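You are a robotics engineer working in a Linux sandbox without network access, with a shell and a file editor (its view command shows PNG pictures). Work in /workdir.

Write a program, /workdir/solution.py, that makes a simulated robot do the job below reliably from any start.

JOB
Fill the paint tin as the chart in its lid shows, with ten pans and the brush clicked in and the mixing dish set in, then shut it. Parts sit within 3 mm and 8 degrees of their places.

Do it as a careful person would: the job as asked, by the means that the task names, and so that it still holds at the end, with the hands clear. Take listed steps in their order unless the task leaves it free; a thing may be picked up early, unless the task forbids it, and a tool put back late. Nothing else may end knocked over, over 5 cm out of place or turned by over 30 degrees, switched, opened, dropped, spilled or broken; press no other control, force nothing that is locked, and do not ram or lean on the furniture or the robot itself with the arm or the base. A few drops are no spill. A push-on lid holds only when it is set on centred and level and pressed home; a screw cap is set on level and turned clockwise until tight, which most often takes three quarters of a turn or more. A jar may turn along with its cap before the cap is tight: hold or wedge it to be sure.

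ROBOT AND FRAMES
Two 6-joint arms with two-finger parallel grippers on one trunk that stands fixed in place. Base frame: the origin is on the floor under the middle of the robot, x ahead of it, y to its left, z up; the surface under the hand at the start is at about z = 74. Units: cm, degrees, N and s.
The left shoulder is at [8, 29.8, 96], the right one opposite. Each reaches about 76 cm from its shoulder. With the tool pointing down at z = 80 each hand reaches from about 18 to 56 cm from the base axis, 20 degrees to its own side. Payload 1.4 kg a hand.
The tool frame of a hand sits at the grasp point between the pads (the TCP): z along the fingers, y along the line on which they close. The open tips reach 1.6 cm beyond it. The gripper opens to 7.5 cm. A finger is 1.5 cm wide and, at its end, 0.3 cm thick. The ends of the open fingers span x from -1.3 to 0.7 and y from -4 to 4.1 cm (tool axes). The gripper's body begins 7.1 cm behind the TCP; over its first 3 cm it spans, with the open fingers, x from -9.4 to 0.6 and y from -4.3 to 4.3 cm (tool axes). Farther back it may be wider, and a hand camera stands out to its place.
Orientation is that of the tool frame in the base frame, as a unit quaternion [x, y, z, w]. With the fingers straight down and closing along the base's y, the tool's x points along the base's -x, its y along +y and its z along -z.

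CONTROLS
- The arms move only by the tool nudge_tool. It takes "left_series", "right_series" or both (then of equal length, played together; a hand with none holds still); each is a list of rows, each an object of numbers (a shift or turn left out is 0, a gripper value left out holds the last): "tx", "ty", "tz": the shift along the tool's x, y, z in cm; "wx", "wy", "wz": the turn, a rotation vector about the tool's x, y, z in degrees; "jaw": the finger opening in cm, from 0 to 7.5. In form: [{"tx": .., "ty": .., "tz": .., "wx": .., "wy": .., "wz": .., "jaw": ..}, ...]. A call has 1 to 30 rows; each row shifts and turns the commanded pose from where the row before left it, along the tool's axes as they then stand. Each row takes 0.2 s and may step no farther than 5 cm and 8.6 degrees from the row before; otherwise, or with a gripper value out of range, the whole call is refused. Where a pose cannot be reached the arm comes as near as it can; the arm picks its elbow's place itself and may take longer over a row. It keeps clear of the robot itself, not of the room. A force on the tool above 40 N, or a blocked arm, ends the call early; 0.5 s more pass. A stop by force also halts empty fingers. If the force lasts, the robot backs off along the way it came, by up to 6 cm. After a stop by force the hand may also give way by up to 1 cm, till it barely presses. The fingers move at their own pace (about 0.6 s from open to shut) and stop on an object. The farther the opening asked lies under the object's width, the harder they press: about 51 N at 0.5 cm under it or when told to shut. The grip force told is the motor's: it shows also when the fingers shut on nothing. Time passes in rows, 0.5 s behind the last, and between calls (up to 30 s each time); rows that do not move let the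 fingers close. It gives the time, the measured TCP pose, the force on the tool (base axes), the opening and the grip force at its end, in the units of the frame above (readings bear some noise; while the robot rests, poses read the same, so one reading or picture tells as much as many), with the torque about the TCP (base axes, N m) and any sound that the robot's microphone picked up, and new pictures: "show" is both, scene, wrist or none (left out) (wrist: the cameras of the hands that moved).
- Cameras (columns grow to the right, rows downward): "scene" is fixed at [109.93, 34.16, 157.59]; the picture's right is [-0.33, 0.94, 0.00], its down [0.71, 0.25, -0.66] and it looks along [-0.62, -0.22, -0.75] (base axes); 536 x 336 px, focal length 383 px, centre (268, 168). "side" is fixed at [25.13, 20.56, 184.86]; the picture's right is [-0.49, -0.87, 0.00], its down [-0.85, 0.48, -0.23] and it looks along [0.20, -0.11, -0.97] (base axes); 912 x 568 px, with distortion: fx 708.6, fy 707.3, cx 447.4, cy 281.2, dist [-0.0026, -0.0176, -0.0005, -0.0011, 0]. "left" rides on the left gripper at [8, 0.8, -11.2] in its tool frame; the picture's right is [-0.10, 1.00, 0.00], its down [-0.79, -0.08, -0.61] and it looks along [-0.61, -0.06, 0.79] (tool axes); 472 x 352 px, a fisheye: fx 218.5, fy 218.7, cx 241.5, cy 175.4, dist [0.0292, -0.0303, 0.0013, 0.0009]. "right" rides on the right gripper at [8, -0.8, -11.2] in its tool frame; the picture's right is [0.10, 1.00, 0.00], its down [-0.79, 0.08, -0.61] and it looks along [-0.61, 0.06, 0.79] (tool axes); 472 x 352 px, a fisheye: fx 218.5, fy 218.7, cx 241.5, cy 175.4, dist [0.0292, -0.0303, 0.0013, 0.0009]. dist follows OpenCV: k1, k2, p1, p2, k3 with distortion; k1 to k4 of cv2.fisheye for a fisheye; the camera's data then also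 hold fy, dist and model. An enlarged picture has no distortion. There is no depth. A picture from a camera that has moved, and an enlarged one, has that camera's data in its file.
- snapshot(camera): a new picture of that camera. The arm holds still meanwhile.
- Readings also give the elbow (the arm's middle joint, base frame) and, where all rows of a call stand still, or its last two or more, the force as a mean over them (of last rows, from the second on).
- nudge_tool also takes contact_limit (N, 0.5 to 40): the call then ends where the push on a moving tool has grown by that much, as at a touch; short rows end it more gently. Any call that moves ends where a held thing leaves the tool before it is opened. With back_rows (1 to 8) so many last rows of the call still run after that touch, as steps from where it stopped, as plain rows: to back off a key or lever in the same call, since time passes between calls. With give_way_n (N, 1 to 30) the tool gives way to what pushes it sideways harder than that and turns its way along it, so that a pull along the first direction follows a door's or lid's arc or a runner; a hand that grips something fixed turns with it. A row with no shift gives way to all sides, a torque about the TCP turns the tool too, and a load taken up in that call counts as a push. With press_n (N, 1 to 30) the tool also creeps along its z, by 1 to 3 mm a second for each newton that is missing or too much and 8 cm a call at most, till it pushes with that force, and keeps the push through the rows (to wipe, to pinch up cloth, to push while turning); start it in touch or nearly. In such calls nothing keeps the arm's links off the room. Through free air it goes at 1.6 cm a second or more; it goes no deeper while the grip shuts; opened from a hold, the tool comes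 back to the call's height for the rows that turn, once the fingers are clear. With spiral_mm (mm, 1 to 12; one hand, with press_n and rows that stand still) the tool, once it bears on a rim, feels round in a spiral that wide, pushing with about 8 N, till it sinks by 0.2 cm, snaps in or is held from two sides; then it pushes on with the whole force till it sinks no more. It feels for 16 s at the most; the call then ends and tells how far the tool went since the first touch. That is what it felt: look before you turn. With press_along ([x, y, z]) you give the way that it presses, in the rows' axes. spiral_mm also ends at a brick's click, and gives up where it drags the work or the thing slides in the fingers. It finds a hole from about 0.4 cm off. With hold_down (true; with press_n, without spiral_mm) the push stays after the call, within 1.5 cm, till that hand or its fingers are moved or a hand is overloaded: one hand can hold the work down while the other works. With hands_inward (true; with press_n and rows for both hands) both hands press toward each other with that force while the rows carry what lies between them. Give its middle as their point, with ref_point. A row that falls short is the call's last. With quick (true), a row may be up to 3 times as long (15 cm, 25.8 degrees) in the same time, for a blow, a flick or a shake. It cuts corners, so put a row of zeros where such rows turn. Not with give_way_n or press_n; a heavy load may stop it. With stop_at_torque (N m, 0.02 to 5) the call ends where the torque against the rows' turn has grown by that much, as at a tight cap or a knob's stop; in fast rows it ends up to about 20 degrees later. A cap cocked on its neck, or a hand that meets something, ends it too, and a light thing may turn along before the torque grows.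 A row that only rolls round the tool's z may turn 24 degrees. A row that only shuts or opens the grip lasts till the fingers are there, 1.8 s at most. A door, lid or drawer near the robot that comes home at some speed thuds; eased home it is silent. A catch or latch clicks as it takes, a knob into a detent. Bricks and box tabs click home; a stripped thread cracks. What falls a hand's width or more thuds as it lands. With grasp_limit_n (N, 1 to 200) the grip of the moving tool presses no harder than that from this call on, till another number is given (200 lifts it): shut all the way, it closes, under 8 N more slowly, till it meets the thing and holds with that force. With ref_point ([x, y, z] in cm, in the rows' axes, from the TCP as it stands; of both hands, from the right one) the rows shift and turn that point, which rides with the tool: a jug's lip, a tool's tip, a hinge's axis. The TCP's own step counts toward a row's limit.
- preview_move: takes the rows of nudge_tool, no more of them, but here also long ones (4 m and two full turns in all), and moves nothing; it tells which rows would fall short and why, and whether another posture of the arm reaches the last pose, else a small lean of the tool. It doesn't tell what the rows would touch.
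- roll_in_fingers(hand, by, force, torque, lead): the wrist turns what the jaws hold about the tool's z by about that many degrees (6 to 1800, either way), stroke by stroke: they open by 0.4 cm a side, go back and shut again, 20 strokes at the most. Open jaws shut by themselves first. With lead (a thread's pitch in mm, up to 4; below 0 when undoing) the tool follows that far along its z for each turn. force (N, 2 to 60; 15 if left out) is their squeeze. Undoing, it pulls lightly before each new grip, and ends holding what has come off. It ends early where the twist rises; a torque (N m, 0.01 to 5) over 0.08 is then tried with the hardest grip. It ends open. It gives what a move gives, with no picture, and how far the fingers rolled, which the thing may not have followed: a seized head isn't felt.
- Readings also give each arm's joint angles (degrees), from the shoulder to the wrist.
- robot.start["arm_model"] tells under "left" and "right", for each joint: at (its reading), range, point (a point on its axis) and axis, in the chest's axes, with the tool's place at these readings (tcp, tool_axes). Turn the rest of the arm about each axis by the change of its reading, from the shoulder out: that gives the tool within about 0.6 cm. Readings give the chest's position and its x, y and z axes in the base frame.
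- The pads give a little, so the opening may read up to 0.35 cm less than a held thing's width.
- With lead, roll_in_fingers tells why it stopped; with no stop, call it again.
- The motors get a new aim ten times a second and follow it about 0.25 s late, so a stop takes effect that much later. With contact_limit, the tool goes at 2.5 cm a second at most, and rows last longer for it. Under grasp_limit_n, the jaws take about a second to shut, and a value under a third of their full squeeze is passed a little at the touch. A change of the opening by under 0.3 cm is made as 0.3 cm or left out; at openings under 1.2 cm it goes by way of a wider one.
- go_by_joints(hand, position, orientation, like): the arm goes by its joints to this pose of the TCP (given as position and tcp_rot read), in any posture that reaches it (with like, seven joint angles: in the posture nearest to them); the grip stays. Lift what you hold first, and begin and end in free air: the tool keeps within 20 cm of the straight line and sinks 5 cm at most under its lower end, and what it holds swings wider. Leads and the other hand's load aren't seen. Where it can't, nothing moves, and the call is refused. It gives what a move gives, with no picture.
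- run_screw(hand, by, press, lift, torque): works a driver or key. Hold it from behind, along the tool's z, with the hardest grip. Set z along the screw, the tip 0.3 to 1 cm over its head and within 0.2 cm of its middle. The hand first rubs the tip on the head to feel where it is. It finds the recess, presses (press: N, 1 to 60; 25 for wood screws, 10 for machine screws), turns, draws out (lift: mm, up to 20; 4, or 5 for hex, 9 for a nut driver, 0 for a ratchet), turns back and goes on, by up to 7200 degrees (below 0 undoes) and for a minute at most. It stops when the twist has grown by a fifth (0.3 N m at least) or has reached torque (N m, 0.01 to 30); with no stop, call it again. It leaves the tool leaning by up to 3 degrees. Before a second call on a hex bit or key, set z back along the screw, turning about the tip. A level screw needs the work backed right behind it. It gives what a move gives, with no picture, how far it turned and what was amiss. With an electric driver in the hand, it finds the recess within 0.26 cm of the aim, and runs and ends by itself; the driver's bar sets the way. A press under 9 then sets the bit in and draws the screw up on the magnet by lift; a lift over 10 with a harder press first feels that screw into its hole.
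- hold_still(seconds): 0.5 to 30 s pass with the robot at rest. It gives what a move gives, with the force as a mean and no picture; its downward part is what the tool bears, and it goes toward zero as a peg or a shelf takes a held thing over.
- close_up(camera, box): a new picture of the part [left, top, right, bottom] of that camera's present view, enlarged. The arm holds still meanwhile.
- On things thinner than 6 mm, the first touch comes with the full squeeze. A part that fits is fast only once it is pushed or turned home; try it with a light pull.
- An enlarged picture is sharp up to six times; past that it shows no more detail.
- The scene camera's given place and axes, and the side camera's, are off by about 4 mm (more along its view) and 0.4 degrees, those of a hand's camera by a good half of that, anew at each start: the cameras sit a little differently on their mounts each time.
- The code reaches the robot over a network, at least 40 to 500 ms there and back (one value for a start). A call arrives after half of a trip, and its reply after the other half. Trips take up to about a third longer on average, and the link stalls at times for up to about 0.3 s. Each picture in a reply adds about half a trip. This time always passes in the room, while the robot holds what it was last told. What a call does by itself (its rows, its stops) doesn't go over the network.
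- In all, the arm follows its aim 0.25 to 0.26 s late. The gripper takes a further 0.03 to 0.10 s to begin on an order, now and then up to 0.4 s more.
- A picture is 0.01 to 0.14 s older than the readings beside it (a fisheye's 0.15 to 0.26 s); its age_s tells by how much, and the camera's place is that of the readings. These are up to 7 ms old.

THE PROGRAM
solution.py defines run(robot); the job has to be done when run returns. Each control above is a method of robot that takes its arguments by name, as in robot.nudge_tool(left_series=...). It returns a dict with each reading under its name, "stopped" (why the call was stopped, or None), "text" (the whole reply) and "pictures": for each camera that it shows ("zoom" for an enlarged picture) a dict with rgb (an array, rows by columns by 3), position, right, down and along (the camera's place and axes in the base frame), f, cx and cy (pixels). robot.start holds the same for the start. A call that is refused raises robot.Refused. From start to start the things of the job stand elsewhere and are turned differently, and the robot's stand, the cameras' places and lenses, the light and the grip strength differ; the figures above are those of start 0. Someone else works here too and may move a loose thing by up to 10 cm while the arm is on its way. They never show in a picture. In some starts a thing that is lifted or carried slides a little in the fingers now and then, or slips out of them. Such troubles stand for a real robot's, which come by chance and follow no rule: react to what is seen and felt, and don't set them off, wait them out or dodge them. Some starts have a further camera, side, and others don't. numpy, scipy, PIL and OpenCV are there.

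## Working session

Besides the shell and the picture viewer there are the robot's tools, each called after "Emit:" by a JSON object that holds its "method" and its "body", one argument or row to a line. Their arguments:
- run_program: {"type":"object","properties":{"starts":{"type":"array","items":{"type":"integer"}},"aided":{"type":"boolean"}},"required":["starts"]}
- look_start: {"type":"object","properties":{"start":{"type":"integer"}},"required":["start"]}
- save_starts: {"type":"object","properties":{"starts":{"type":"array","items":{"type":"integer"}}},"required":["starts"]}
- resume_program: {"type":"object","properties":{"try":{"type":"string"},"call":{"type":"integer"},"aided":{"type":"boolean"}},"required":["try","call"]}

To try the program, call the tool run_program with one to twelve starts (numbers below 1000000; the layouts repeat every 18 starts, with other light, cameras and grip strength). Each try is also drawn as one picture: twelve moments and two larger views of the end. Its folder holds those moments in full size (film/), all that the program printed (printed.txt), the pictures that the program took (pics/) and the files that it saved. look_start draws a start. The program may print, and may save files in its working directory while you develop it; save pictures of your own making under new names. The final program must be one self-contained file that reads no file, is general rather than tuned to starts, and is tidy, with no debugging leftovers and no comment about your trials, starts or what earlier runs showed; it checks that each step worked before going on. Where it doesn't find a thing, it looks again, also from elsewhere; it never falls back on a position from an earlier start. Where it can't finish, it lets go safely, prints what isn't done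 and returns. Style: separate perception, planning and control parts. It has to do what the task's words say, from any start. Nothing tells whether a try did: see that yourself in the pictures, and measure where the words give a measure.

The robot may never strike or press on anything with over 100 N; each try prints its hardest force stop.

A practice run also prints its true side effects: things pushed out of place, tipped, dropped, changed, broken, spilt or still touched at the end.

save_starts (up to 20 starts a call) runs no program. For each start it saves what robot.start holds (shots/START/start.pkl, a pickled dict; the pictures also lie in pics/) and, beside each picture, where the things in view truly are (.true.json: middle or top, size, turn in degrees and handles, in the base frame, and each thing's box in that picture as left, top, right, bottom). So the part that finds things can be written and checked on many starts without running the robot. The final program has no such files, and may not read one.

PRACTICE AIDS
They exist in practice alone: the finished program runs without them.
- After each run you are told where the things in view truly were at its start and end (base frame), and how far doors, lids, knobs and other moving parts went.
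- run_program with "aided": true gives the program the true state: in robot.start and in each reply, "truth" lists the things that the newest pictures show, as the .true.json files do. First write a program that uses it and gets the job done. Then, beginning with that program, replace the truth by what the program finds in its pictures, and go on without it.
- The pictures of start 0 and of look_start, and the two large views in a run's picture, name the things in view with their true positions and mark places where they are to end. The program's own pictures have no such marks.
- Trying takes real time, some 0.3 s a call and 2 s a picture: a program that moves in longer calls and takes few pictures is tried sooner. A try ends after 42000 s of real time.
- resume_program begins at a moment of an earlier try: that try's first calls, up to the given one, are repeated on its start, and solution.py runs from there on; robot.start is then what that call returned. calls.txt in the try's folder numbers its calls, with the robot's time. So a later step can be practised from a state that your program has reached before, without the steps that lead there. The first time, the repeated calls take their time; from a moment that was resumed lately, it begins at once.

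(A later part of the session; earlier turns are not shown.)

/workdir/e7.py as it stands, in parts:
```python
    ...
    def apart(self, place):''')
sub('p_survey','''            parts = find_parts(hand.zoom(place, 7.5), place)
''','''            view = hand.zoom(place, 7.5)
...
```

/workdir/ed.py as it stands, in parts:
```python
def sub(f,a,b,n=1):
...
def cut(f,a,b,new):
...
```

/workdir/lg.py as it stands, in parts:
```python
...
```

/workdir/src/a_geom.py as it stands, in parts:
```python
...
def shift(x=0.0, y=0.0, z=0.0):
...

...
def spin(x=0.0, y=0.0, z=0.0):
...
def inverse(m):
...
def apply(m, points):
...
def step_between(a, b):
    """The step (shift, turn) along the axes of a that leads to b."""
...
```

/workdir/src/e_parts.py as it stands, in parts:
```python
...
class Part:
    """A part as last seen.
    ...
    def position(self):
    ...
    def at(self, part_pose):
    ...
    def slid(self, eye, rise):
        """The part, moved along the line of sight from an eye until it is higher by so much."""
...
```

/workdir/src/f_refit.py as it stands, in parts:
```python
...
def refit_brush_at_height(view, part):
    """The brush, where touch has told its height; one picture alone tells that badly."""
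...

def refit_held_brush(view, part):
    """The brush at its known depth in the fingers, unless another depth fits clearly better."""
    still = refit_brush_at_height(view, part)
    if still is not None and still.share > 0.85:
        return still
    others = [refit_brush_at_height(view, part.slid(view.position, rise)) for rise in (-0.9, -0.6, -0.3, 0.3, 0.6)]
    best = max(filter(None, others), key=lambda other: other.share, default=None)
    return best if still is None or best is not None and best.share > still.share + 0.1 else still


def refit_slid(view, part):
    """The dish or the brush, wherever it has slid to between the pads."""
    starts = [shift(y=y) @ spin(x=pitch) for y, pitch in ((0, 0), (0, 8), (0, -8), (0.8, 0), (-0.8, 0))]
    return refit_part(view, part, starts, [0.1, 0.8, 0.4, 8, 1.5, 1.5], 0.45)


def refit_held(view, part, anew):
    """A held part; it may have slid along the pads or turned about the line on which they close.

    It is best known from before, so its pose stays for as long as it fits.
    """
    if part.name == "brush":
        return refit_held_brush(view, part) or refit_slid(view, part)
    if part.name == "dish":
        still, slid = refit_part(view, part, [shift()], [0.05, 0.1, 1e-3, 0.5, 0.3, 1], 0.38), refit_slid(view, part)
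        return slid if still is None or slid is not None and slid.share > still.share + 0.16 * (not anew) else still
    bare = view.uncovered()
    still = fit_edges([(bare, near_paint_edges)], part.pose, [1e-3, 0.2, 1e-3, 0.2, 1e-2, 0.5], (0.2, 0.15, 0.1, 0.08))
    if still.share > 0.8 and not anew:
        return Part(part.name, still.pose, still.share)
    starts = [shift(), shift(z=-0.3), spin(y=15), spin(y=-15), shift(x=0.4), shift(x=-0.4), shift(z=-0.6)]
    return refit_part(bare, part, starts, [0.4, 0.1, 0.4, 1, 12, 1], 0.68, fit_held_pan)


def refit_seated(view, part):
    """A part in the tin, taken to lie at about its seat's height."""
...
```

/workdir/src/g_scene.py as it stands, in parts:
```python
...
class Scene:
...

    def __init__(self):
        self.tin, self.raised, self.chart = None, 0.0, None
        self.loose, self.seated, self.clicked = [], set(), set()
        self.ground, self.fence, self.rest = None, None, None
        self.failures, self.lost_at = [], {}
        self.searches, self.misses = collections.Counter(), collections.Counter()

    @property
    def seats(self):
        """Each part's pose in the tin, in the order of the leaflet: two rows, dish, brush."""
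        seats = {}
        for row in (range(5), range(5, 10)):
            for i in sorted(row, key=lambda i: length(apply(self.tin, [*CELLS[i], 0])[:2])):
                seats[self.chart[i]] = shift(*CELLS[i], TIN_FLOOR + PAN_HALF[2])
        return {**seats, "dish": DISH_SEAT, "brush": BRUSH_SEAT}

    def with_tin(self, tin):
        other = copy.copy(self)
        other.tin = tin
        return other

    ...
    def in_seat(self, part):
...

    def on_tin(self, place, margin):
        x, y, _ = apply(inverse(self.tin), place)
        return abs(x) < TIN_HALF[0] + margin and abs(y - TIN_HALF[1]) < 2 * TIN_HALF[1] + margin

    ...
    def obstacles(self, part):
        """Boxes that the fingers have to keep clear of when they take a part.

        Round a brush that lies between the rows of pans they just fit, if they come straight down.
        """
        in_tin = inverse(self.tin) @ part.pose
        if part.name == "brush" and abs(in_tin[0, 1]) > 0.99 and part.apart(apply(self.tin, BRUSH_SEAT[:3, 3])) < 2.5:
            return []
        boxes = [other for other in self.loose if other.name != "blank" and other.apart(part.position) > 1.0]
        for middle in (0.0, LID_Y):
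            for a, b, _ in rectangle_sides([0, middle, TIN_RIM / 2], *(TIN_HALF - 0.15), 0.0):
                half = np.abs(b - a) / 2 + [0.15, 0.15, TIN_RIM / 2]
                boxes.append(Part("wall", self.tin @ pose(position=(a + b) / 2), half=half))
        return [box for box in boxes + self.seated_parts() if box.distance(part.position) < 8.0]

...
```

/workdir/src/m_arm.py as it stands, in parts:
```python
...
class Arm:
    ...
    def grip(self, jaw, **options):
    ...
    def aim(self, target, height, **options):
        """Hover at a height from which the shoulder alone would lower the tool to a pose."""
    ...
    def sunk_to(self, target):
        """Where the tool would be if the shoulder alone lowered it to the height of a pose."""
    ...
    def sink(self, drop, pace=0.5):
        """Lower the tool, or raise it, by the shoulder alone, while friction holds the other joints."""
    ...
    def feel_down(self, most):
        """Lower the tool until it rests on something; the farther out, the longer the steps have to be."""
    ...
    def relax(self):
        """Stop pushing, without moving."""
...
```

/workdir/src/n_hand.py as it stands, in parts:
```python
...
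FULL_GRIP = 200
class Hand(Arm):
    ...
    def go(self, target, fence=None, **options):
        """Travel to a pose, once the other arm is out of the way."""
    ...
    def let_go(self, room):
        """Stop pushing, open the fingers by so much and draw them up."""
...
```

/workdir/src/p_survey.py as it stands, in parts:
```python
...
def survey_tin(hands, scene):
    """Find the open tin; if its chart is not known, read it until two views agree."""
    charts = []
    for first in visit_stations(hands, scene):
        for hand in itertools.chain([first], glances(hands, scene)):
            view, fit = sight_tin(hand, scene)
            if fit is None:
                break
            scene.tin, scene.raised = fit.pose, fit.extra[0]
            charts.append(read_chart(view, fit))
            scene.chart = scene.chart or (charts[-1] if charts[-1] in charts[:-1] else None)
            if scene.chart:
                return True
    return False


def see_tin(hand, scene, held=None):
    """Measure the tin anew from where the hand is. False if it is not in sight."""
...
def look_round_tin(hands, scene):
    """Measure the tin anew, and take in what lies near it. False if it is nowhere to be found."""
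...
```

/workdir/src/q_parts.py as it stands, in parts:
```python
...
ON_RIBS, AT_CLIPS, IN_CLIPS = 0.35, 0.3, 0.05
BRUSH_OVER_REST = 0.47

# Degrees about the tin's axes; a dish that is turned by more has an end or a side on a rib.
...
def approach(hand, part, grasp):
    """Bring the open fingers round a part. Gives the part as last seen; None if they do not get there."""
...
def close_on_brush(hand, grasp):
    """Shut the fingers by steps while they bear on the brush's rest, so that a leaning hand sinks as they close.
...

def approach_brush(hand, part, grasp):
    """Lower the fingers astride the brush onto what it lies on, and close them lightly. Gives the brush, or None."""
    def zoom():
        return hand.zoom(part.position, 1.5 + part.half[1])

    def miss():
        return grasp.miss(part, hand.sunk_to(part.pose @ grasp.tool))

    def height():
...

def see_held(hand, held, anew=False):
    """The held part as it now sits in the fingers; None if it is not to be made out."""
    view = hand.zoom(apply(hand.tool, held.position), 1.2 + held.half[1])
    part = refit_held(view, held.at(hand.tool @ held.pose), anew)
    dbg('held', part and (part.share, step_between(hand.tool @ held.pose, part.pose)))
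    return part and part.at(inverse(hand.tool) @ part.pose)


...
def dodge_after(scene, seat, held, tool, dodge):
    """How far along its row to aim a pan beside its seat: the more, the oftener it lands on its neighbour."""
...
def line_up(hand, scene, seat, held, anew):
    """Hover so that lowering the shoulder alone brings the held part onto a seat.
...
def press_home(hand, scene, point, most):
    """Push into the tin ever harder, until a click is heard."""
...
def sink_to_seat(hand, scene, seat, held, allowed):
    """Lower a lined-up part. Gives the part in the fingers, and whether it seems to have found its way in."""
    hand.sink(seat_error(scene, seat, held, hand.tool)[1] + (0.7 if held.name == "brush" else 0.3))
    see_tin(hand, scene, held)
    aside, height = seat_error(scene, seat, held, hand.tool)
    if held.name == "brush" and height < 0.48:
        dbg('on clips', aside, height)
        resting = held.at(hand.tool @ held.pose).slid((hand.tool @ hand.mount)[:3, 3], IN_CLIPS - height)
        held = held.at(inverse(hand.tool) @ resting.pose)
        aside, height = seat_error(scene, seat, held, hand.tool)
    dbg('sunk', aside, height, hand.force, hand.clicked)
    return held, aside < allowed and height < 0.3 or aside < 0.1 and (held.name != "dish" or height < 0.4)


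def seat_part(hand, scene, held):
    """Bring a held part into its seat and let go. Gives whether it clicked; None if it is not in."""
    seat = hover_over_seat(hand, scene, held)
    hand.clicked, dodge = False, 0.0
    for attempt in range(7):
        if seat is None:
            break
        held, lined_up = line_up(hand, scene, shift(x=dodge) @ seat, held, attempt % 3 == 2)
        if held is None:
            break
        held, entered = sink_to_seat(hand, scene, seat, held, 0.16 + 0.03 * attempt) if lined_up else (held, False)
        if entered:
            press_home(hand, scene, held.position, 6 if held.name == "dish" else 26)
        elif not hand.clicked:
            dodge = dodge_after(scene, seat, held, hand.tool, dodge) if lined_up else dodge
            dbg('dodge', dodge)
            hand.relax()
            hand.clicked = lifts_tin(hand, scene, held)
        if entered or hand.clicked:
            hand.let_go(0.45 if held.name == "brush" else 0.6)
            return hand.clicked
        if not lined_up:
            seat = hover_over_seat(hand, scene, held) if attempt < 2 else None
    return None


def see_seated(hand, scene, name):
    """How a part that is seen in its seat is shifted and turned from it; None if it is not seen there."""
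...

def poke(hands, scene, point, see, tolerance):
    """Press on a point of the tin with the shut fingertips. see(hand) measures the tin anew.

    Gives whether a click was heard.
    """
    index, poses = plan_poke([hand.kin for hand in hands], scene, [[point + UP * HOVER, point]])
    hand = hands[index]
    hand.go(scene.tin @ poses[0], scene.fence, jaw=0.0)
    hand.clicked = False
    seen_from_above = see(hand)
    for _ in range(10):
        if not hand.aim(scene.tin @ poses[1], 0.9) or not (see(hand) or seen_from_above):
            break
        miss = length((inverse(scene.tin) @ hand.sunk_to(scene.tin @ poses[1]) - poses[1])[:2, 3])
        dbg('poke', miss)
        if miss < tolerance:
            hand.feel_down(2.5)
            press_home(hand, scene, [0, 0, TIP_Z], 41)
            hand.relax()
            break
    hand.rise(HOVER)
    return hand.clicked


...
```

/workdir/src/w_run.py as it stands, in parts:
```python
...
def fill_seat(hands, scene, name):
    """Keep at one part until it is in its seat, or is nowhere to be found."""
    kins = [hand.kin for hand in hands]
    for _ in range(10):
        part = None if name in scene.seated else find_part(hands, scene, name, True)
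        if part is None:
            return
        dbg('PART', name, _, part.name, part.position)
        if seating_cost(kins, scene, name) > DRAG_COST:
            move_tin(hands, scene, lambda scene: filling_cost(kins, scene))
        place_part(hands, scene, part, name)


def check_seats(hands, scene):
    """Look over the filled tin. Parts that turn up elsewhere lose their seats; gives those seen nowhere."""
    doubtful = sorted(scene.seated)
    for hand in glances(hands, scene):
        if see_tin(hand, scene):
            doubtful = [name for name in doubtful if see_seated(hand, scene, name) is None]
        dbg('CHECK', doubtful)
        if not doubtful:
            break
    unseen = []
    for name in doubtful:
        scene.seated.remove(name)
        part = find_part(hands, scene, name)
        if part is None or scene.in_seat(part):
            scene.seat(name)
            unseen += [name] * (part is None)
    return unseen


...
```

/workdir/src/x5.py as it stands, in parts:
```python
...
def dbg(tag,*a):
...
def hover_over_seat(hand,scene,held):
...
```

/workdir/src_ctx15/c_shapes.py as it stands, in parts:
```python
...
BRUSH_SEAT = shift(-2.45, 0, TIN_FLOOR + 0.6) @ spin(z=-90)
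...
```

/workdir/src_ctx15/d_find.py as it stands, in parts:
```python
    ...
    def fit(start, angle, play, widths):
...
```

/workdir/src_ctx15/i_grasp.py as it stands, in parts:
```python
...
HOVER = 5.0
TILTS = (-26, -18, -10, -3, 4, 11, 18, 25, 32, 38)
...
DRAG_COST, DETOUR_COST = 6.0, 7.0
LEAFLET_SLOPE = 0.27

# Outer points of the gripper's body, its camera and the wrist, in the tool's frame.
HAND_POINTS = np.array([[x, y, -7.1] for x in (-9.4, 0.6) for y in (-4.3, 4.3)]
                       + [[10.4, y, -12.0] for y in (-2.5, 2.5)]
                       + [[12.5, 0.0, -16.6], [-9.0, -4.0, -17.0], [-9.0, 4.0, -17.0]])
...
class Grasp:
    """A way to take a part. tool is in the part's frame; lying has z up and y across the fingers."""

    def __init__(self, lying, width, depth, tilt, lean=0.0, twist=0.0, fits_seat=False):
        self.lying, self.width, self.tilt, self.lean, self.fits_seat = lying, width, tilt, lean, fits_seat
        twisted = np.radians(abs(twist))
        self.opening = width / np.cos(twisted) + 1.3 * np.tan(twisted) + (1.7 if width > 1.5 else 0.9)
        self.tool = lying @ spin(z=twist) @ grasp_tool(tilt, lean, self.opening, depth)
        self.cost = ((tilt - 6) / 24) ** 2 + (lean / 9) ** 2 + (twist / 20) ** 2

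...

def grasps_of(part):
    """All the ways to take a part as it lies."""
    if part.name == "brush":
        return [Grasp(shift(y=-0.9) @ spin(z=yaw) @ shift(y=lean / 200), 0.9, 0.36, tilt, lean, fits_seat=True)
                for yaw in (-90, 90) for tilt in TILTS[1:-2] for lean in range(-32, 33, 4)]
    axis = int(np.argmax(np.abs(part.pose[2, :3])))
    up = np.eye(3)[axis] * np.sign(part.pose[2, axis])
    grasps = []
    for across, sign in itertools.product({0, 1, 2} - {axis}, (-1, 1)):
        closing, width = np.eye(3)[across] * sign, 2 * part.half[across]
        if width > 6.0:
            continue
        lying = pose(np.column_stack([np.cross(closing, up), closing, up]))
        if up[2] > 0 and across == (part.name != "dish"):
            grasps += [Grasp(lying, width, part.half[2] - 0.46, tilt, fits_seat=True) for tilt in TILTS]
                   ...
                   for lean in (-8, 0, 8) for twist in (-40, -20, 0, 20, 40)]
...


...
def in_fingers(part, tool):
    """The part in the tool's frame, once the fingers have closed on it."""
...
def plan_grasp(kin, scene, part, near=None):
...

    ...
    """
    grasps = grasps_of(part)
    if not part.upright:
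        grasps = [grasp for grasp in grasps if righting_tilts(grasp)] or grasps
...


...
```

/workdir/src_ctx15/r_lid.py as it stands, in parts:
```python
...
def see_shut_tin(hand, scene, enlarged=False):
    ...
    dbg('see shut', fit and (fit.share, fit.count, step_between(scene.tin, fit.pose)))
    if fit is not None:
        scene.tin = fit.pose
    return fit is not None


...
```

```bash
cd /workdir && cat runs/05[1-9]_*/dbg.txt | grep -a " pull " | awk '{r=$3; f=$4; k=(r<0.7)?"low":((f>0.25*r)?"free":"TIN"); c[k]++; if(k!="free") print k, r, f} END{for(k in c) print k, c[k]}' | sort | awk '{printf "%s; ", $0} END{print ""}'; cat runs/05[1-9]_*/dbg.txt | grep -a " pull " | awk '$3>=0.7 && $4<0.7*$3 {printf "%s %s; ", $3, $4}'; echo; grep -a -h -B3 "gripped" runs/05[1-9]_*/dbg.txt | grep -a -A1 " rise " | grep -a gripped | awk '{printf "%s ", $3}'
```

```text
free 483; low 0.14 0.00; low 0.17 0.01; low 0.19 -0.00; low 0.19 0.00; low 0.20 0.07; low 0.21 0.00; low 0.22 0.00; low 0.22 0.00; low 0.22 0.01; low 0.23 -0.00; low 0.28 -0.00; low 0.30 0.00; low 0.31 0.04; low 0.32 0.17; low 0.37 0.20; low 0.37 0.22; low 0.42 0.10; low 0.42 0.12; low 0.43 0.00; low 0.43 0.24; low 0.43 0.26; low 0.43 0.31; low 0.43 0.34; low 0.44 0.10; low 0.44 0.28; low 0.47 0.27; low 0.48 0.30; low 0.49 0.31; low 0.49 0.32; low 0.50 0.37; low 0.52 0.08; low 0.52 0.18; low 0.52 0.35; low 0.53 0.25; low 0.53 0.34; low 0.53 0.35; low 0.53 0.38; low 0.53 0.42; low 0.54 0.39; low 0.55 0.38; low 0.55 0.50; low 0.59 0.41; low 0.59 0.45; low 0.60 0.40; low 0.60 0.48; low 0.61 0.39; low 0.61 0.40; low 0.61 0.41; low 0.61 0.47; low 0.62 0.51; low 0.64 0.01; low 0.64 0.43; low 0.64 0.46; low 0.65 0.46; low 0.66 0.51; low 0.67 0.31; low 0.67 0.32; low 0.67 0.43; low 0.68 0.49; low 0.69 0.41; low 60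; 
0.78 0.53; 0.79 0.25; 0.88 0.52; 0.84 0.51; 0.85 0.32; 1.07 0.61; 1.22 0.75; 1.33 0.85; 1.35 0.89; 1.21 0.70; 1.27 0.81; 1.02 0.71; 1.12 0.65; 1.35 0.91; 1.19 0.74; 1.42 0.99; 1.21 0.79; 1.41 0.94; 0.94 0.57; 1.38 0.76; 0.86 0.49; 0.96 0.48; 1.15 0.79; 1.19 0.82; 0.97 0.63; 1.28 0.82; 1.08 0.63; 0.94 0.61; 1.02 0.59; 1.07 0.63; 0.73 0.47; 0.96 0.46; 0.85 0.27; 0.96 0.48; 0.87 0.45; 1.09 0.74; 1.41 0.95; 1.09 0.74; 1.05 0.71; 0.96 0.39; 0.76 0.43; 1.14 0.50; 0.89 0.59; 
0.79 0.77 0.83 0.81 0.74 0.74 0.86 0.76 0.75 0.78 0.74 0.77 0.78 0.78 0.78 0.74 0.76 0.75 0.76 0.75 0.85 0.75 0.86 0.77 0.78 0.73 0.76 0.78 0.85 0.77 0.79 0.77 0.87 0.72 0.80 0.84 0.84 0.77 0.73 0.74 0.78 0.78 0.75 0.76 0.78 0.84 0.74 0.80 0.76 0.85 0.85 0.86 0.76 0.87 0.76 0.78 0.78 0.79 0.86 0.87 0.76 0.86 0.78 0.74 0.80 0.78 0.79 0.73 0.74 0.76 0.78 1.36 0.00 0.00 0.00 0.00 0.74 0.84 0.82 0.77 0.87 0.75 0.81 0.84 0.78 0.86 0.80 0.00 0.77 0.76 0.85 0.85 0.76 0.78 0.00 0.70 0.84 0.76 0.76 0.76 0.76 
```

```bash
cd /workdir && sed -n 110,338p src/e_parts.py | grep -n "def \|brush" | head -60; grep -n "def fit_brush" -A32 src/e_parts.py; grep -n "def step_between" -A8 src/a_geom.py
```

```text
9:def shows_chart(view, fit, chart, least):
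18:def paint_outlines(view, scale):
43:def poses_from_outline(view, corners):
63:def fit_block(view, model, guess, reaches=(0.15, 0.1, 0.06, 0.04, 0.03)):
67:def at_height(view, part_pose, height):
72:def find_pans(view, near):
85:def best_apart(parts):
94:def patches(view, mask, height, least):
105:def white_patches(view, near):
116:def dish_sights(view, dish):
124:def fit_dish(view, guess, spread=(1, 1, 1, 5, 5, 10), reaches=COARSE):
129:def find_dish(view, near):
140:def find_toppled(view, near, known):
157:def brush_sights(view):
167:def fit_brush(sights, guess, spread, reaches):
171:def shows_ferrule(sights, brush):
172:    """Whether the handle's red gives way to gold where this pose of the brush has its ferrule."""
174:    points = apply(brush, [[x, y, 0.0] for x in (-0.2, 0.0, 0.2) for y in np.linspace(2.1, 3.2, 8)])
180:def find_brush(view, near):
181:    """The brush, as a list of one or none."""
182:    sights = brush_sights(view)
190:                fit = fit_brush(sights, guess, [1.5, 1.5, 1.5, 3, 3, 8], (1.2, 0.9) + COARSE)
192:                    parts.append(Part("brush", fit.pose, fit.share))
196:def find_parts(view, near):
198:    parts = find_dish(view, near) + find_brush(view, near)
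203:def find_spots(view):
222:def clutter(view, part):
276:def fit_brush(sights, guess, spread, reaches):
277-    return fit_edges(sights, guess, [*np.multiply(spread, [1, 1, 1, 1, 0.001, 1]), 0.05, 0.05], reaches, [0.0, 0.0])
278-
279-
280-def shows_ferrule(sights, brush):
281-    """Whether the handle's red gives way to gold where this pose of the brush has its ferrule."""
282-    red, gold = sights[0][0], sights[1][0]
283-    points = apply(brush, [[x, y, 0.0] for x in (-0.2, 0.0, 0.2) for y in np.linspace(2.1, 3.2, 8)])
284-    pixels = red.project(points)[red.in_sight(points)]
285-    return (len(pixels) > 7 and np.median(red.sample(red.whiteness, pixels)) < 0.4
286-            and np.percentile(gold.sample(gold.whiteness, pixels), 65) > 0.5)
287-
288-
289-def find_brush(view, near):
290-    """The brush, as a list of one or none."""
291-    sights = brush_sights(view)
292-    size = int(0.35 * view.scale_at(near)) | 1
293-    red = cv2.morphologyEx((sights[0][0].whiteness > 0.5).astype(np.uint8), cv2.MORPH_CLOSE, np.ones((size, size)))
294-    parts = []
295-    for middle, yaw, short, long in patches(view, red, near[2] + 0.4, 1.5):
296-        if 2.2 * short < long < 10.0 and short < 1.8:
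297-            for flip, back in itertools.product((0, 180), (1.85 - long / 2, long / 2 - 5.2)):
298-                guess = pose(turn([0, 0, yaw + flip]), middle) @ shift(y=-back)
299-                fit = fit_brush(sights, guess, [1.5, 1.5, 1.5, 3, 3, 8], (1.2, 0.9) + COARSE)
300-                if fit.share > 0.6 and shows_ferrule(sights, fit.pose) and at_height(view, fit.pose, near[2] + 0.4):
301-                    parts.append(Part("brush", fit.pose, fit.share))
302-    return sorted(parts, key=lambda part: -part.share)[:1]
303-
304-
305-def find_parts(view, near):
306-    """All the parts in an enlarged picture of the surroundings of a point."""
307-    parts = find_dish(view, near) + find_brush(view, near)
308-    parts += [pan for pan in find_pans(view, near) if all(part.distance(pan.position) > 0.3 for part in parts)]
74:def step_between(a, b):
75-    """The step (shift, turn) along the axes of a that leads to b."""
76-    d = inverse(a) @ b
77-    return np.r_[d[:3, 3], turn_vector(d)]
78-
79-
80-def unit(v):
81-    v = np.asarray(v, float)
82-    return v / np.maximum(np.linalg.norm(v, axis=-1, keepdims=True), 1e-12)
```

```bash
cd /workdir && for f in runs/05[1-9]_*/dbg.txt; do grep -a -v "view\|spot" $f | awk -v f=$f '{L[NR]=$0} END{for(i=1;i<=NR;i++){split(L[i],a," "); if(a[2]=="pull" && a[3]<0.7 && a[4]<0.11){printf "%s: ", substr(f,6,13); for(j=i-3;j<=i+4;j++){s=L[j]; sub(/^[^ ]+ /,"",s); gsub(/ +/," ",s); printf "%s | ", substr(s,1,52)} print ""}}}'; done | cut -c1-420
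```

```text
051_start42/d: dodge -0.14 | see tin (1.00 240 [ 0. -0.12 0.2 -0.08 -0.16 -0.13]  | see tin (1.00 241 [ 0.05 -0.08 0.17 -0.15 -0.19 -0.0 | pull 0.19 -0.00 | line up 0.15 | held (0.93 [ 0. 0. 0. -0.01 0. 0.08]) | see tin (1.00 235 [-0. 0.16 -0.22 -0. 0.3 0.18] [0.3 | line up 0.05 | 
051_start42/d: dodge -0.20 | see tin (1.00 241 [ 0.04 -0.07 0.19 -0.09 -0.18 -0.0 | see tin (1.00 240 [ 0.08 -0.03 0.22 -0.13 -0.22 0.06 | pull 0.23 -0.00 | line up 0.09 | held (0.90 [ 0. -0. 0. -0.02 0. 0.09]) | see tin (1.00 232 [-0.01 0.16 -0.22 -0.02 0.34 0.06] | line up 0.27 | 
051_start42/d: dodge -0.20 | see tin (1.00 234 [ 0.05 -0.03 0.21 -0.09 -0.14 0. ] | see tin (1.00 233 [ 0. -0.15 0.17 -0.12 -0.16 -0.1 ] | pull 0.19 0.00 | line up 0.19 | held (1.00 [-0. 0. 0. 0.01 0.08 -0.03]) | see tin (1.00 239 [ 0. 0.19 -0.17 -0.07 0.33 0.11] [ | line up 0.14 | 
051_start42/d: dodge -0.20 | see tin (1.00 233 [-0. -0.11 0.21 -0.07 -0.16 -0.07] | see tin (1.00 234 [ 0.12 -0.09 0.19 -0.19 -0.19 -0.0 | pull 0.22 0.00 | line up 0.09 | held (1.00 [ 0. -0. 0. 0. 0. -0.01]) | see tin (1.00 233 [-0.01 0.21 -0.22 0.08 0.33 0.25]  | line up 0.12 | 
051_start42/d: dodge -0.20 | see tin (1.00 232 [ 0.02 -0.1 0.19 -0.12 -0.15 -0.1  | see tin (1.00 231 [ 0.07 -0.06 0.2 -0.08 -0.11 0.03] | pull 0.22 0.01 | RISE 2.05 | clutter 0.12 [46.39 -1.05 75.2 ] | set down [45.77 -0.66 75.54] [-5.3 3.8 8.4] | PART black 1 black [45.77 -0.66 75.54] | 
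051_start42/d: dodge -0.07 | see tin (1.00 238 [ 0.09 0.03 0.08 0.01 -0.23 -0.14] | see tin (1.00 238 [ 0.09 -0.02 0.15 0.06 -0.18 -0.04 | pull 0.17 0.01 | line up 0.29 | held (0.97 [ 0.01 0.01 0.03 0.5 -2.57 0.08]) | see tin (1.00 246 [ 0. -0.16 -0.14 -0.04 0.2 -0.08]  | line up 0.21 | 
051_start42/d: dodge 0.00 | see tin (1.00 278 [-0.01 0.03 0.1 0.03 -0.08 -0.01]  | see tin (1.00 278 [ 0.04 0.08 0.19 -0.44 -2.59 0.05] | pull 0.31 0.04 | line up 0.16 | held (0.95 [0.01 0.01 0.01 0.27 0.41 0.02]) | see tin (1.00 228 [ 0.01 -0.19 -0.18 -0.79 -2.13 -0. | line up 0.30 | 
051_start42/d: dodge -0.14 | see tin (1.00 280 [-0. 0.08 0.11 0.07 -0.08 0.1 ] [0 | see tin (1.00 278 [ 0.04 0.11 0.25 -1.1 -4.95 0.02]  | pull 0.43 0.00 | line up 0.27 | held (1.00 [-0. 0. 0. -0. -0. -0.01]) | see tin (1.00 261 [-0.04 -0.2 -0.27 -0.12 0.25 -0.05 | line up 0.09 | 
051_start42/d: dodge -0.07 | see tin (1.00 281 [-0.05 0.09 0.09 0.09 -0.04 0.12]  | see tin (1.00 282 [-0.01 0.11 0.17 -1.16 -4.9 0.12]  | pull 0.44 0.10 | line up 0.10 | held (0.98 [ 0. 0. 0.01 -0.05 0.01 0.12]) | see tin (1.00 266 [ 0.01 -0.22 -0.21 -0.03 0.17 -0.1 | line up 0.16 | 
051_start42/d: dodge -0.14 | see tin (1.00 279 [ 0.01 0.05 0.12 -0.12 -0.64 0.01] | see tin (1.00 278 [ 0. 0.07 0.16 -0.99 -4.31 0.05] [ | pull 0.42 0.10 | line up 0.05 | held (1.00 [-0. -0. 0. 0. -0. -0.04]) | see tin (1.00 270 [ 0.03 -0.17 -0.2 -0.01 0.12 -0.1  | line up 0.18 | 
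051_start42/d: dodge -0.20 | see tin (1.00 265 [-0.02 0.12 0.1 0.06 -0.09 0.11] [ | see tin (1.00 266 [ 0.06 0. 0.13 0.1 -0.14 -0.03] [0 | pull 0.20 0.07 | clutter 0.14 [48.84 0.02 75.2 ] | set down [48.33 -0.25 75.19] [-6.4 -4.1 6.8] | PART black 1 black [48.33 -0.25 75.19] | hover black ((black 0.99) (blank 1.00)) [ 0.46 0.47  | 
059_start105/: gripped 1.36 57.70 | see tin (1.00 321 [ 0.33 -0.06 -0.04 -0. -0.1 -0.38] | see tin (1.00 321 [-0.01 0.06 0.22 0.21 -0.08 -0.02] | pull 0.22 0.00 | RISE 2.37 | see tin (1.00 327 [-1.43 -0.82 2.55 -0.74 7.05 -0.35 | see tin (1.00 290 [-1.75 -1.58 0.41 -2.74 7.12 -1.3  | see tin (1.00 296 [-1.75 -1.19 0.96 -1.89 6.52 -1.43 | 
059_start105/: gripped 2.89 57.90 | see tin (0.97 283 [ 0.07 0.11 -0.03 -0.12 0.14 -0.15 | see tin (0.96 261 [-0.13 0.03 0.26 0.22 -0.05 0.12]  | pull 0.28 -0.00 | RISE 2.28 | see tin (0.96 261 [ 0.37 -0.34 2.98 -1.25 -1.29 0.2  | see tin (0.96 261 [ 0.13 -0.15 3.5 -0.5 -0.52 0.02]  | clutter 1.22 [ 55.28 -27.7 75.2 ] | 
059_start105/: gripped 2.89 58.00 | see tin (0.99 232 [-1.37 1.49 -0.33 0.56 -0.21 12.57 | see tin (1.00 246 [-0.05 0.2 0.24 -1.3 -0.19 -0.2 ]  | pull 0.30 0.00 | RISE 2.45 | clutter 0.09 [55.77 -8.49 75.2 ] | set down [ 55.5 -10.23 75.6 ] [-9. -2.5 7.3] | PART teal 0 teal [39.33 21.26 75.71] | 
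059_start105/: gripped 2.89 58.00 | see tin (1.00 217 [-0.01 -0.31 -0.03 2.72 0.88 1.84] | see tin (1.00 220 [ 0.01 0.1 0.16 0. 0.37 -0.35] [0. | pull 0.21 0.00 | STOP nudge_tool stopped in row 29 (left hand): the h | see tin None | see tin None | see tin None | 
059_start105/: gripped 2.85 58.00 | see tin (1.00 286 [ 0.01 0.01 -0.04 -0.02 -0.13 -0.1 | see tin (1.00 286 [-0.11 0.02 0.11 -0.03 0.41 -0.05] | pull 0.14 0.00 | see tin (0.94 286 [ 0.48 0.12 2.05 0.8 5.04 -0.19] [ | see tin (0.95 287 [-0.15 0. 2.5 -0.16 5.86 0.16] [0. | see tin (0.95 289 [-0.33 0.1 2.47 0.15 6.53 -0.17] [ | see tin None | 
059_start105/: gripped 2.89 58.20 | see tin (0.97 276 [-0.01 0.02 -0. -0.1 0.15 -0.41] [ | see tin (0.92 278 [-0.64 -0.01 0.42 0.33 2.59 -0.22] | pull 0.64 0.01 | see tin (0.95 285 [-0.29 -0.01 2.25 0.4 4.77 -0.42]  | see tin (0.96 289 [-0.51 -0.04 2.36 -0.43 6.24 0.1 ] | see tin (0.99 298 [-0.73 -0.07 2.29 -0.25 7.25 0.13] | see tin None | 
059_start116/: gripped 0.76 53.90 | see tin (1.00 330 [ 0.34 0.45 -0.18 4.19 -0.05 0.26] | see tin (1.00 345 [-0.04 -0.15 0.42 -4.29 0.26 -0.02 | pull 0.52 0.08 | see tin (1.00 375 [-0.36 -0.19 -0.15 0.07 0.05 -0.21 | line up 0.09 | held (0.95 [-0. 0.02 0. 0.9 0. -0.71]) | see tin (1.00 324 [ 0.42 0.13 -0.13 0.27 0.01 0.37]  | 
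```

```bash
cd /workdir; cat sv.py | head -30; python3 lg.py 59_105 960 1016 -x 'spot' | cut -c1-150
```

```text
from dev import *
import sys
def load(r):
    r=str(r).split('_'); return pickle.load(open(glob.glob('/workdir/runs/%03d_start%s'%(int(r[0]),r[1] if len(r)>1 else '*'))[0]+'/log.pkl','rb'))
if __name__=='__main__':
    L=load(sys.argv[1]); ids=[int(i) for i in sys.argv[2:]]
    ims=[]
    for i in ids:
        im=unkeep(L[i]).rgb[:,:,::-1]; S=330 if len(ids)>4 else 472
        o=np.zeros((S,S,3),np.uint8); k=S/max(im.shape[:2]); im=cv2.resize(im,None,fx=k,fy=k,interpolation=cv2.INTER_AREA); o[:im.shape[0],:im.shape[1]]=im[:S,:S]; ims.append(o)
    mont(ims,4 if len(ids)>4 else len(ids),'v/m.png',[str(i) for i in ids])
== 059_start105
962|633|211 aim (0.95 0.25 [64.25 40.5 75.86])
967|637|212 astride (0.87 [0.17 -0.01 -0.22] 1.25 [-6.3 0. 5.4])
971|639|212 closing 1.48 [64.16 41.4 77.04]
974|641|212 closing 1.21 [64.13 41.43 77. ]
975|642|212 closing 0.86 [64.14 41.4 76.97]
975|642|212 rise -0.08
976|643|212 gripped 0.78 58.20
983|648|213 see tin (1.00 332 [-0.18 -0.02 -0.09 -0.42 -0.2 0.22] [0.5])
983|648|213 FORCED 0.85
986|649|213 line up 0.14
986|650|214 held (0.82 [-0.04 -0.03 -0. -0.88 -0. -0.07])
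986|651|215 see tin (1.00 331 [0.06 -0. -0.11 -0.11 -0.2 -0.12] [0.48])
989|652|215 line up 0.06
992|653|215 line up 0.03
992|654|216 held (0.91 [0.02 0.29 -0.3 0.15 -0. -0. ])
992|655|217 see tin (1.00 329 [0.02 0.01 -0.03 0.07 0.07 0.02] [0.41])
995|656|217 line up 0.05
995|657|218 held (0.88 [0.03 0.01 -0. 0.31 -0. -0.44])
995|658|219 see tin (1.00 329 [-0.01 -0.01 0.02 0. -0.03 -0.03] [0.43])
997|660|220 see tin (1.00 315 [0.06 -0.03 0. -0.13 0.16 -0.04] [0.49])
997|660|220 on clips 0.03 -0.08
997|660|220 sunk 0.12 0.05 [-4.4 2.6 2.4] False
1000|661|220 press 6 [-5.3 1.9 4.8] False
1002|662|220 press 11 [-1.1 -0.3 8.3] False
1004|663|220 press 16 [-0.8 0.5 11.8] False
1006|664|220 press 21 [-4.6 1.6 12.4] False
1008|665|220 press 26 [-1.9 0.7 16.3] False
1014|670|221 see tin (1.00 329 [0.04 -0.09 0.14 0.08 0.01 -0.34] [0.48])
1014|671|222 seated brush (0.94 [-0.01 0.73 0.08 -0.61 -0. -0.09])
1014|671|222 DONE brush False False
1014|671|222 PART brush 1 brush [48.4 9.5 76.32]
```

```bash
cd /workdir && cp -r src src_ctx16 && cat > e10.py <<'E'
from ed import *
# held brush: keep the depth that touch has told
cut('f_refit','def refit_held_brush(view, part):','def refit_slid(view, part):','')
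sub('f_refit','refit_held_brush(view, part) or refit_slid','refit_brush_at_height(view, part) or refit_slid')
# lane
sub('g_scene','''    def on_tin(self, place, margin):''','''    def in_lane(self, part):
        """Whether a part is the brush and lies along its clips, between the rows of pans."""
        error = inverse(self.tin @ BRUSH_SEAT) @ part.pose
        return part.name == "brush" and abs(error[1, 1]) > 0.99 and abs(error[0, 3]) < 0.6 and abs(error[1, 3]) < 2.5

    def on_tin(self, place, margin):''')
cut('g_scene','        """Boxes that the fingers have','        boxes = [other','''        """Boxes that the fingers have to keep clear of when they take a part; into the lane they just fit."""
        if self.in_lane(part):
            return []
''')
sub('g_scene','self.tin, self.raised, self.chart = None, 0.0, None','self.tin, self.raised, self.chart, self.tin_seen = None, 0.0, None, True')
sub('p_survey','''    if fit is not None:
        scene.tin, scene.raised = fit.pose, fit.extra[0]
    return fit is not None
''','''    scene.tin_seen = fit is not None
    if scene.tin_seen:
        scene.tin, scene.raised = fit.pose, fit.extra[0]
    return scene.tin_seen
''')
sub('p_survey','''            scene.tin, scene.raised = fit.pose, fit.extra[0]
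            charts''','''            scene.tin, scene.raised, scene.tin_seen = fit.pose, fit.extra[0], True
            charts''')
sub('i_grasp','''    def __init__(self, lying, width, depth, tilt, lean=0.0, twist=0.0, fits_seat=False):''','''    def __init__(self, lying, width, depth, tilt, lean=0.0, twist=0.0, fits_seat=False, room=None):''')
sub('i_grasp','''+ (1.7 if width > 1.5 else 0.9)''','''+ (room or (1.7 if width > 1.5 else 0.9))''')
cut('i_grasp','def grasps_of(part):','    axis = int(','''def grasps_of(part, in_lane=False):
    """All the ways to take a part as it lies."""
    if part.name == "brush":
        room, leans = (0.42, [0]) if in_lane else (0.9, range(-32, 33, 4))
        return [Grasp(shift(y=-0.9) @ spin(z=yaw) @ shift(y=lean / 200), 0.9, 0.36, tilt, lean, 0.0, True, room)
                for yaw in (-90, 90) for tilt in TILTS[1:-2] for lean in leans]
''')
sub('i_grasp','''    grasps = grasps_of(part)
    if not part.upright''','''    grasps = grasps_of(part, scene.in_lane(part))
    if not part.upright''')
cut('q_parts','def approach_brush(hand, part, grasp):','def see_held(','''def approach_brush(hand, scene, part, grasp):
    """Lower the fingers astride the brush onto what it lies on. Gives the brush as last seen, or None.

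    In the lane its height is known; elsewhere the touch tells it.
    """
    def at_height(view, level):
        return refit_brush_at_height(view, part.slid(view.position, level - part.position[2]))

    def miss():
        return grasp.miss(part, hand.sunk_to(part.pose @ grasp.tool))

    def height():
        return (hand.tool - part.pose @ grasp.tool)[2, 3]

    lane = (scene.tin @ BRUSH_SEAT)[2, 3] + IN_CLIPS if scene.in_lane(part) else None
    if lane:
        part = part.slid(hand.eye, lane - part.position[2])
    for looks in range(6):
        for _ in range(4 if looks else 1):
            if not hand.aim(part.pose @ grasp.tool, 1.3 if looks else 2.0, jaw=grasp.opening):
                return None
            if miss() < 0.5 + 0.1 * looks:
                break
        part = (refit_seated if lane else refit_lying)(hand.zoom(part.position, 1.5 + part.half[1]), part)
        dbg('aim', part and (part.share, miss(), part.position))
        if part is None:
            return None
        if looks and miss() < 0.7 + 0.1 * looks:
            hand.sink(height())
            hand.feel_down(2.0)
            view = hand.zoom(part.position, 1.5 + part.half[1])
            part = (refit_seated if lane else refit_lying)(view, part)
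            dbg('astride', part and (part.share, (hand.tool - part.pose @ grasp.tool)[:3, 3], miss(), hand.force))
            if part is None or lane and height() < 0.35:
                return part
            if height() < 0.4 and miss() < 2.0:
                rise = np.clip(close_on_brush(hand, grasp) - part.position[2], -0.7, 0.5)
                dbg('rise', rise)
                return refit_brush_at_height(view, part.slid(view.position, rise)) or part
            hand.relax()
            hand.sink(-1.5)
    return None


def lifts_tin(hand, scene, held):
    """Pull ever harder at a part that is held in the tin, until it rises. If the tin comes along, it is set back."""
    def height():
        see_tin(hand, scene, held)
        return np.array([hand.tool[2, 3], apply(inverse(scene.tin), hand.tool[:3, 3])[2]])

    before = height()
    for pull in (1.6, 2.4, 3.4):
        hand.sink(-pull)
        risen, freed = height() - before
        dbg('pull', risen, freed)
        if freed > 0.15 + 0.2 * risen:
            return False
        if risen > 0.9:
            break
    hand.feel_down(6.0)
    return True


def take(hand, scene, part, grasp):
    """Close the fingers on a part and lift it. Gives the part in the tool's frame, or None."""
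    is_brush, held = part.name == "brush", None
    part = approach_brush(hand, scene, part, grasp) if is_brush else approach(hand, part, grasp)
    if part is not None:
        tool = hand.tool
        hand.grip(0.0, grasp_limit_n=FULL_GRIP)
        held = in_fingers(part, hand.tool if is_brush else tool)
        dbg('gripped', hand.jaw, hand.squeeze)
        if not grasp.width - 0.45 < hand.jaw < (grasp.width + 0.2 if is_brush else grasp.opening - 0.4):
            held = None
        elif scene.on_tin(part.position, 0.0) and lifts_tin(hand, scene, held):
            held = None
            if scene.in_seat(part):
                scene.seat(part.name)
        if held is None:
            hand.grip(max(grasp.opening, hand.jaw + 0.4))
    hand.sink(-1.0)
    hand.rise(HOVER - 1.0)
    return held


''')
sub('q_parts','''    def at_height(view, level):
        return refit_brush_at_height(view, part.slid(view.position, level - part.position[2]))

''','')
sub('q_parts','''    if held.name == "brush" and height < 0.48:''','''    if held.name == "brush" and height < 3.0 * allowed:''')
sub('q_parts','''.slid((hand.tool @ hand.mount)[:3, 3], IN_CLIPS - height)''','''.slid(hand.eye, IN_CLIPS - height)''')
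sub('n_hand','''    @property
    def holding(self):''','''    @property
    def eye(self):
        return (self.tool @ self.mount)[:3, 3]

    @property
    def holding(self):''')
cut('q_parts','def seat_part(hand, scene, held):','def poke(','''def see_seated(hand, scene, name, slack=0.0):
    """How a part that is seen in its seat is shifted and turned from it; None if it is not seen there."""
    seat = scene.tin @ scene.seats[name]
    part = Part(name, seat @ shift(z=0.08))
    part = refit_seated(hand.zoom(part.position, 1.8 + part.half[1]), part)
    error = None if part is None else step_between(seat, part.pose)
    dbg('seated', name, part and (part.share, error))
    allowed = slack + (0.8 if name == "dish" else 0.45)
    return error if error is not None and np.abs(error[:2]).max() < allowed and abs(error[5]) < 7.0 else None


def regrip_brush(hand, scene, seat, held):
    """Loosen the fingers on a brush that did not click, see where it lies in its clips, and grip it again.

    Gives the brush in the fingers, and whether it may stay where it lies.
    """
    hand.relax()
    hand.grip(hand.jaw + BRUSH_ROOM)
    error = see_seated(hand, scene, "brush", 1.0) if see_tin(hand, scene) else None
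    hand.grip(0.0)
    dbg('regrip', hand.jaw, hand.squeeze)
    if error is None or abs(error[1]) < 0.17 or not hand.holding:
        return held, True
    return held.at(inverse(hand.tool) @ scene.tin @ shift(error[1], 0, IN_CLIPS) @ seat), False


def seat_part(hand, scene, held):
    """Bring a held part into its seat and let go. Gives whether it clicked; None if it is not in."""
    seat = hover_over_seat(hand, scene, held)
    hand.clicked, dodge = False, 0.0
    for attempt in range(7):
        if seat is None:
            break
        held, lined_up = line_up(hand, scene, shift(x=dodge) @ seat, held, attempt % 3 == 2)
        if held is None:
            break
        held, entered = sink_to_seat(hand, scene, seat, held, 0.16 + 0.03 * attempt) if lined_up else (held, False)
        if entered:
            press_home(hand, scene, held.position, 6 if held.name == "dish" else 26)
            if held.name == "brush" and not hand.clicked:
                held, entered = regrip_brush(hand, scene, seat, held)
        if not entered and not hand.clicked:
            dodge = dodge_after(scene, seat, held, hand.tool, dodge) if lined_up else dodge
            dbg('dodge', dodge)
            hand.relax()
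            entered = lifts_tin(hand, scene, held)
        if entered or hand.clicked:
            hand.let_go(BRUSH_ROOM if held.name == "brush" else 0.6)
            return hand.clicked
        if not lined_up:
            seat = hover_over_seat(hand, scene, held) if attempt < 2 else None
    return None


''')
sub('q_parts','BRUSH_OVER_REST = 0.47\n','BRUSH_OVER_REST = 0.47\n')
sub('i_grasp','LEAFLET_SLOPE = 0.27\n','LEAFLET_SLOPE = 0.27\n\n# By so much the fingers can open round the brush between the rows of pans.\nBRUSH_ROOM = 0.45\n')
sub('i_grasp','(0.42, [0])','(BRUSH_ROOM, [0])')
sub('w_run','''        dbg('PART', name, _, part.name, part.position)
''','''        dbg('PART', name, _, part.name, part.position)
        if not scene.tin_seen and not look_round_tin(hands, scene):
            return
''')
sub('w_run','''    doubtful = sorted(scene.seated)
''','''    doubtful = sorted(scene.seated)
    if not look_round_tin(hands, scene):
        return doubtful
''')
E
python3 e10.py && python3 lint.py; grep -n "see_tin\|see_shut\|look_round_tin" src/r_lid.py; cat src/r_lid.py | sed -n 1,143p
```

```text
unused local label_edges eye
unused local paint_edges extra
unused local pan_outline extra
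unused local pan_edges extra
unused local near_paint_edges extra
unused local far_rim_edges extra
unused local dish_edges extra
unused local ferrule_ends extra
unused local hair_edges extra
unused local dish_sights eye
2854 lines
21:    if not see_tin(hand, scene) or length((tray() @ pinch - planned)[:2, 3]) > 4.5:
24:        if not hand.land(shift(z=height) @ tray() @ pinch, 1.8) or not see_tin(hand, scene):
40:    if not look_round_tin(hands, scene):
56:        see_tin(hand, scene)
63:    see_tin(hand, scene)
92:def see_shut_tin(hand, scene, enlarged=False):
108:        if not just_raised and see_shut_tin(hand, scene, True):
110:        if see_tin(hand, scene):
143:            latched = poke(hands, scene, CATCH, lambda hand: see_shut_tin(hand, scene), 0.5)
# =============================================================================
# Control: shutting the lid
# =============================================================================

PINCH_OPENING, PIVOT_FORCE = 1.8, 6
CATCH = np.array([0.0, -4.6, LID_TOP])
LID_TRIES = {"open": 10, "standing": 5, "down": 4}


def open_lid(scene):
    return scene.tin @ lid_frame(scene.raised)


def pinch_wall(hand, scene, pinch):
    """Take the lid or the base by its wall. False if that fails, or if the tin has moved meanwhile."""
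    def tray():
        return open_lid(scene) if pinch[1, 3] > TIN_HALF[1] else scene.tin

    planned = tray() @ pinch
    hand.go(shift(z=HOVER) @ planned, scene.fence, jaw=PINCH_OPENING)
    if not see_tin(hand, scene) or length((tray() @ pinch - planned)[:2, 3]) > 4.5:
        return False
    for height in (1.3,) + (0.03,) * 9:
        if not hand.land(shift(z=height) @ tray() @ pinch, 1.8) or not see_tin(hand, scene):
            break
        error = (inverse(tray()) @ hand.tool - pinch)[:3, 3]
        dbg('pinch', error)
        if error[2] < 0.1 and length(error[:2]) < 0.45:
            hand.grip(0.0)
            dbg('pinched', hand.jaw)
            if hand.jaw < 0.6:
                return True
            hand.grip(PINCH_OPENING)
    hand.rise(HOVER)
    return False


def move_tin(hands, scene, judge):
    """Draw the tin by its wall to where judge(scene) gives a lower cost."""
    if not look_round_tin(hands, scene):
        return
    plan = plan_drag([hand.kin for hand in hands], scene, judge)
    dbg('drag', plan and (plan[0], plan[1][:3, 3], step_between(scene.tin, plan[2])))
    if plan is None:
        return
    hand, pinch, goal = hands[plan[0]], plan[1], plan[2]
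    if pinch_wall(hand, scene, pinch):
        grip = inverse(scene.tin) @ hand.tool
        start = shift(z=0.4) @ scene.tin
        swing = turn([0, 0, wrap(heading(goal[:3, 0]) - heading(start[:3, 0]))])
        end = pose(swing @ start[:3, :3], [*goal[:2, 3], start[2, 3]])
        hand.follow([m @ grip for m in [start] + line_between(start, end, 0.6, 3.0)])
        hand.sink(0.6)
        scene.tin = hand.tool @ inverse(grip)
        hand.let_go(1.4)
        see_tin(hand, scene)


def stand_lid_up(hand, scene, swing):
    """Swing the lid up by its wall and let go of it."""
    if not pinch_wall(hand, scene, swing.pinches[0]):
        return
    see_tin(hand, scene)
    offset = pose(position=(inverse(open_lid(scene)) @ hand.tool - swing.pinches[0])[:3, 3])
    path = [scene.tin @ lid_frame(max(angle, scene.raised)) @ offset @ pinch
            for angle, pinch in zip(swing.angles, swing.pinches)]
    held = hand.follow(path[1:swing.firm])
    dbg('firm', step_between(path[swing.firm - 1], hand.tool), hand.jaw, hand.force, LIDNOW(hand))
    if held and swing.pivot:
        hand.grip(0.0, grasp_limit_n=PIVOT_FORCE)
        hand.follow(path[swing.firm:])
        dbg('swung', step_between(path[-1], hand.tool), hand.jaw, hand.force, LIDNOW(hand))
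    hand.grip(PINCH_OPENING, grasp_limit_n=FULL_GRIP)
    away = 2.2 * (scene.tin @ lid_frame(swing.angles[-1] - 15))[:3, 2]
    hand.follow(line_between(hand.tool, pose(position=away) @ hand.tool, 0.7))
    hand.rise(scene.tin[2, 3] + 19.0 - hand.tool[2, 3])
    dbg('left lid', LIDNOW(hand))


def push_lid_over(hands, scene):
    """Tip the standing lid onto the base with the shut fingers. Gives whether its catch clicked."""
    index, poses = plan_poke([hand.kin for hand in hands], scene, [push_path(x) for x in (0.0, -3.0, 3.0)])
    hand, path = hands[index], scene.tin @ poses
    hand.go(path[0], scene.fence, jaw=0.0)
    hand.clicked = False
    hand.follow([m for a, b in zip(path, path[1:]) for m in line_between(a, b, 1.0)])
    dbg('pushed', hand.force, LIDNOW(hand))
    hand.rise(HOVER + 5.0)
    return hand.clicked


def see_shut_tin(hand, scene, enlarged=False):
    """Measure the shut tin from where the hand is. False if it is not in sight."""
    view = hand.zoom(apply(scene.tin, [0, 0, LID_TOP]), 17.0) if enlarged else hand.look()
    fit = find_shut_tin(view, scene.tin)
    dbg('see shut', fit and (fit.share, fit.count, step_between(scene.tin, fit.pose)))
    if fit is not None:
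        scene.tin = fit.pose
    return fit is not None


def lid_state(hands, scene, just_raised):
    """Look whether the lid lies "open" or "down" on the base; if neither is seen, it is "standing".

    A lid that was just raised does not count as down: from behind it shows the same label.
    """
    for hand in itertools.islice(glances(hands, scene), 1 if just_raised else 3):
        if not just_raised and see_shut_tin(hand, scene, True):
            return "down"
        if see_tin(hand, scene):
            return "open"
    return "standing"


def raise_lid(hands, scene, allowed_cost):
    """Stand the lid up in the best way, after drawing the tin to a better place if that way is too hard."""
    kins = [hand.kin for hand in hands]
    for limit in (allowed_cost, 2 * SWING_COST):
        if plan_swing(kins, scene)[0] > limit:
            move_tin(hands, scene, lambda scene: plan_swing(kins, scene)[0])
    cost, index, swing = plan_swing(kins, scene)
    dbg('swing', cost, index, swing.pinches[0][:3, 3], swing.pivot, swing.angles[-1])
    if np.isfinite(cost):
        stand_lid_up(hands[index], scene, swing)
        scene.failures.append(scene.tin @ swing.poses[0])
        scene.misses["pivot"] += swing.pivot > 0


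def shut_lid(hands, scene):
    """Stand the lid up, tip it over and press it home. Gives whether it was heard and seen to shut."""
    tries, state, latched = collections.Counter(), None, False
    while True:
        state = lid_state(hands, scene, state == "open")
        dbg('LID', state, latched)
        tries[state] += 1
        if state == "down" and latched or tries[state] > LID_TRIES[state]:
            return state == "down" and latched
        if state == "open":
            raise_lid(hands, scene, SWING_COST if tries[state] % 3 else 0.0)
        elif state == "standing":
            latched = push_lid_over(hands, scene)
        else:
            latched = poke(hands, scene, CATCH, lambda hand: see_shut_tin(hand, scene), 0.5)
```

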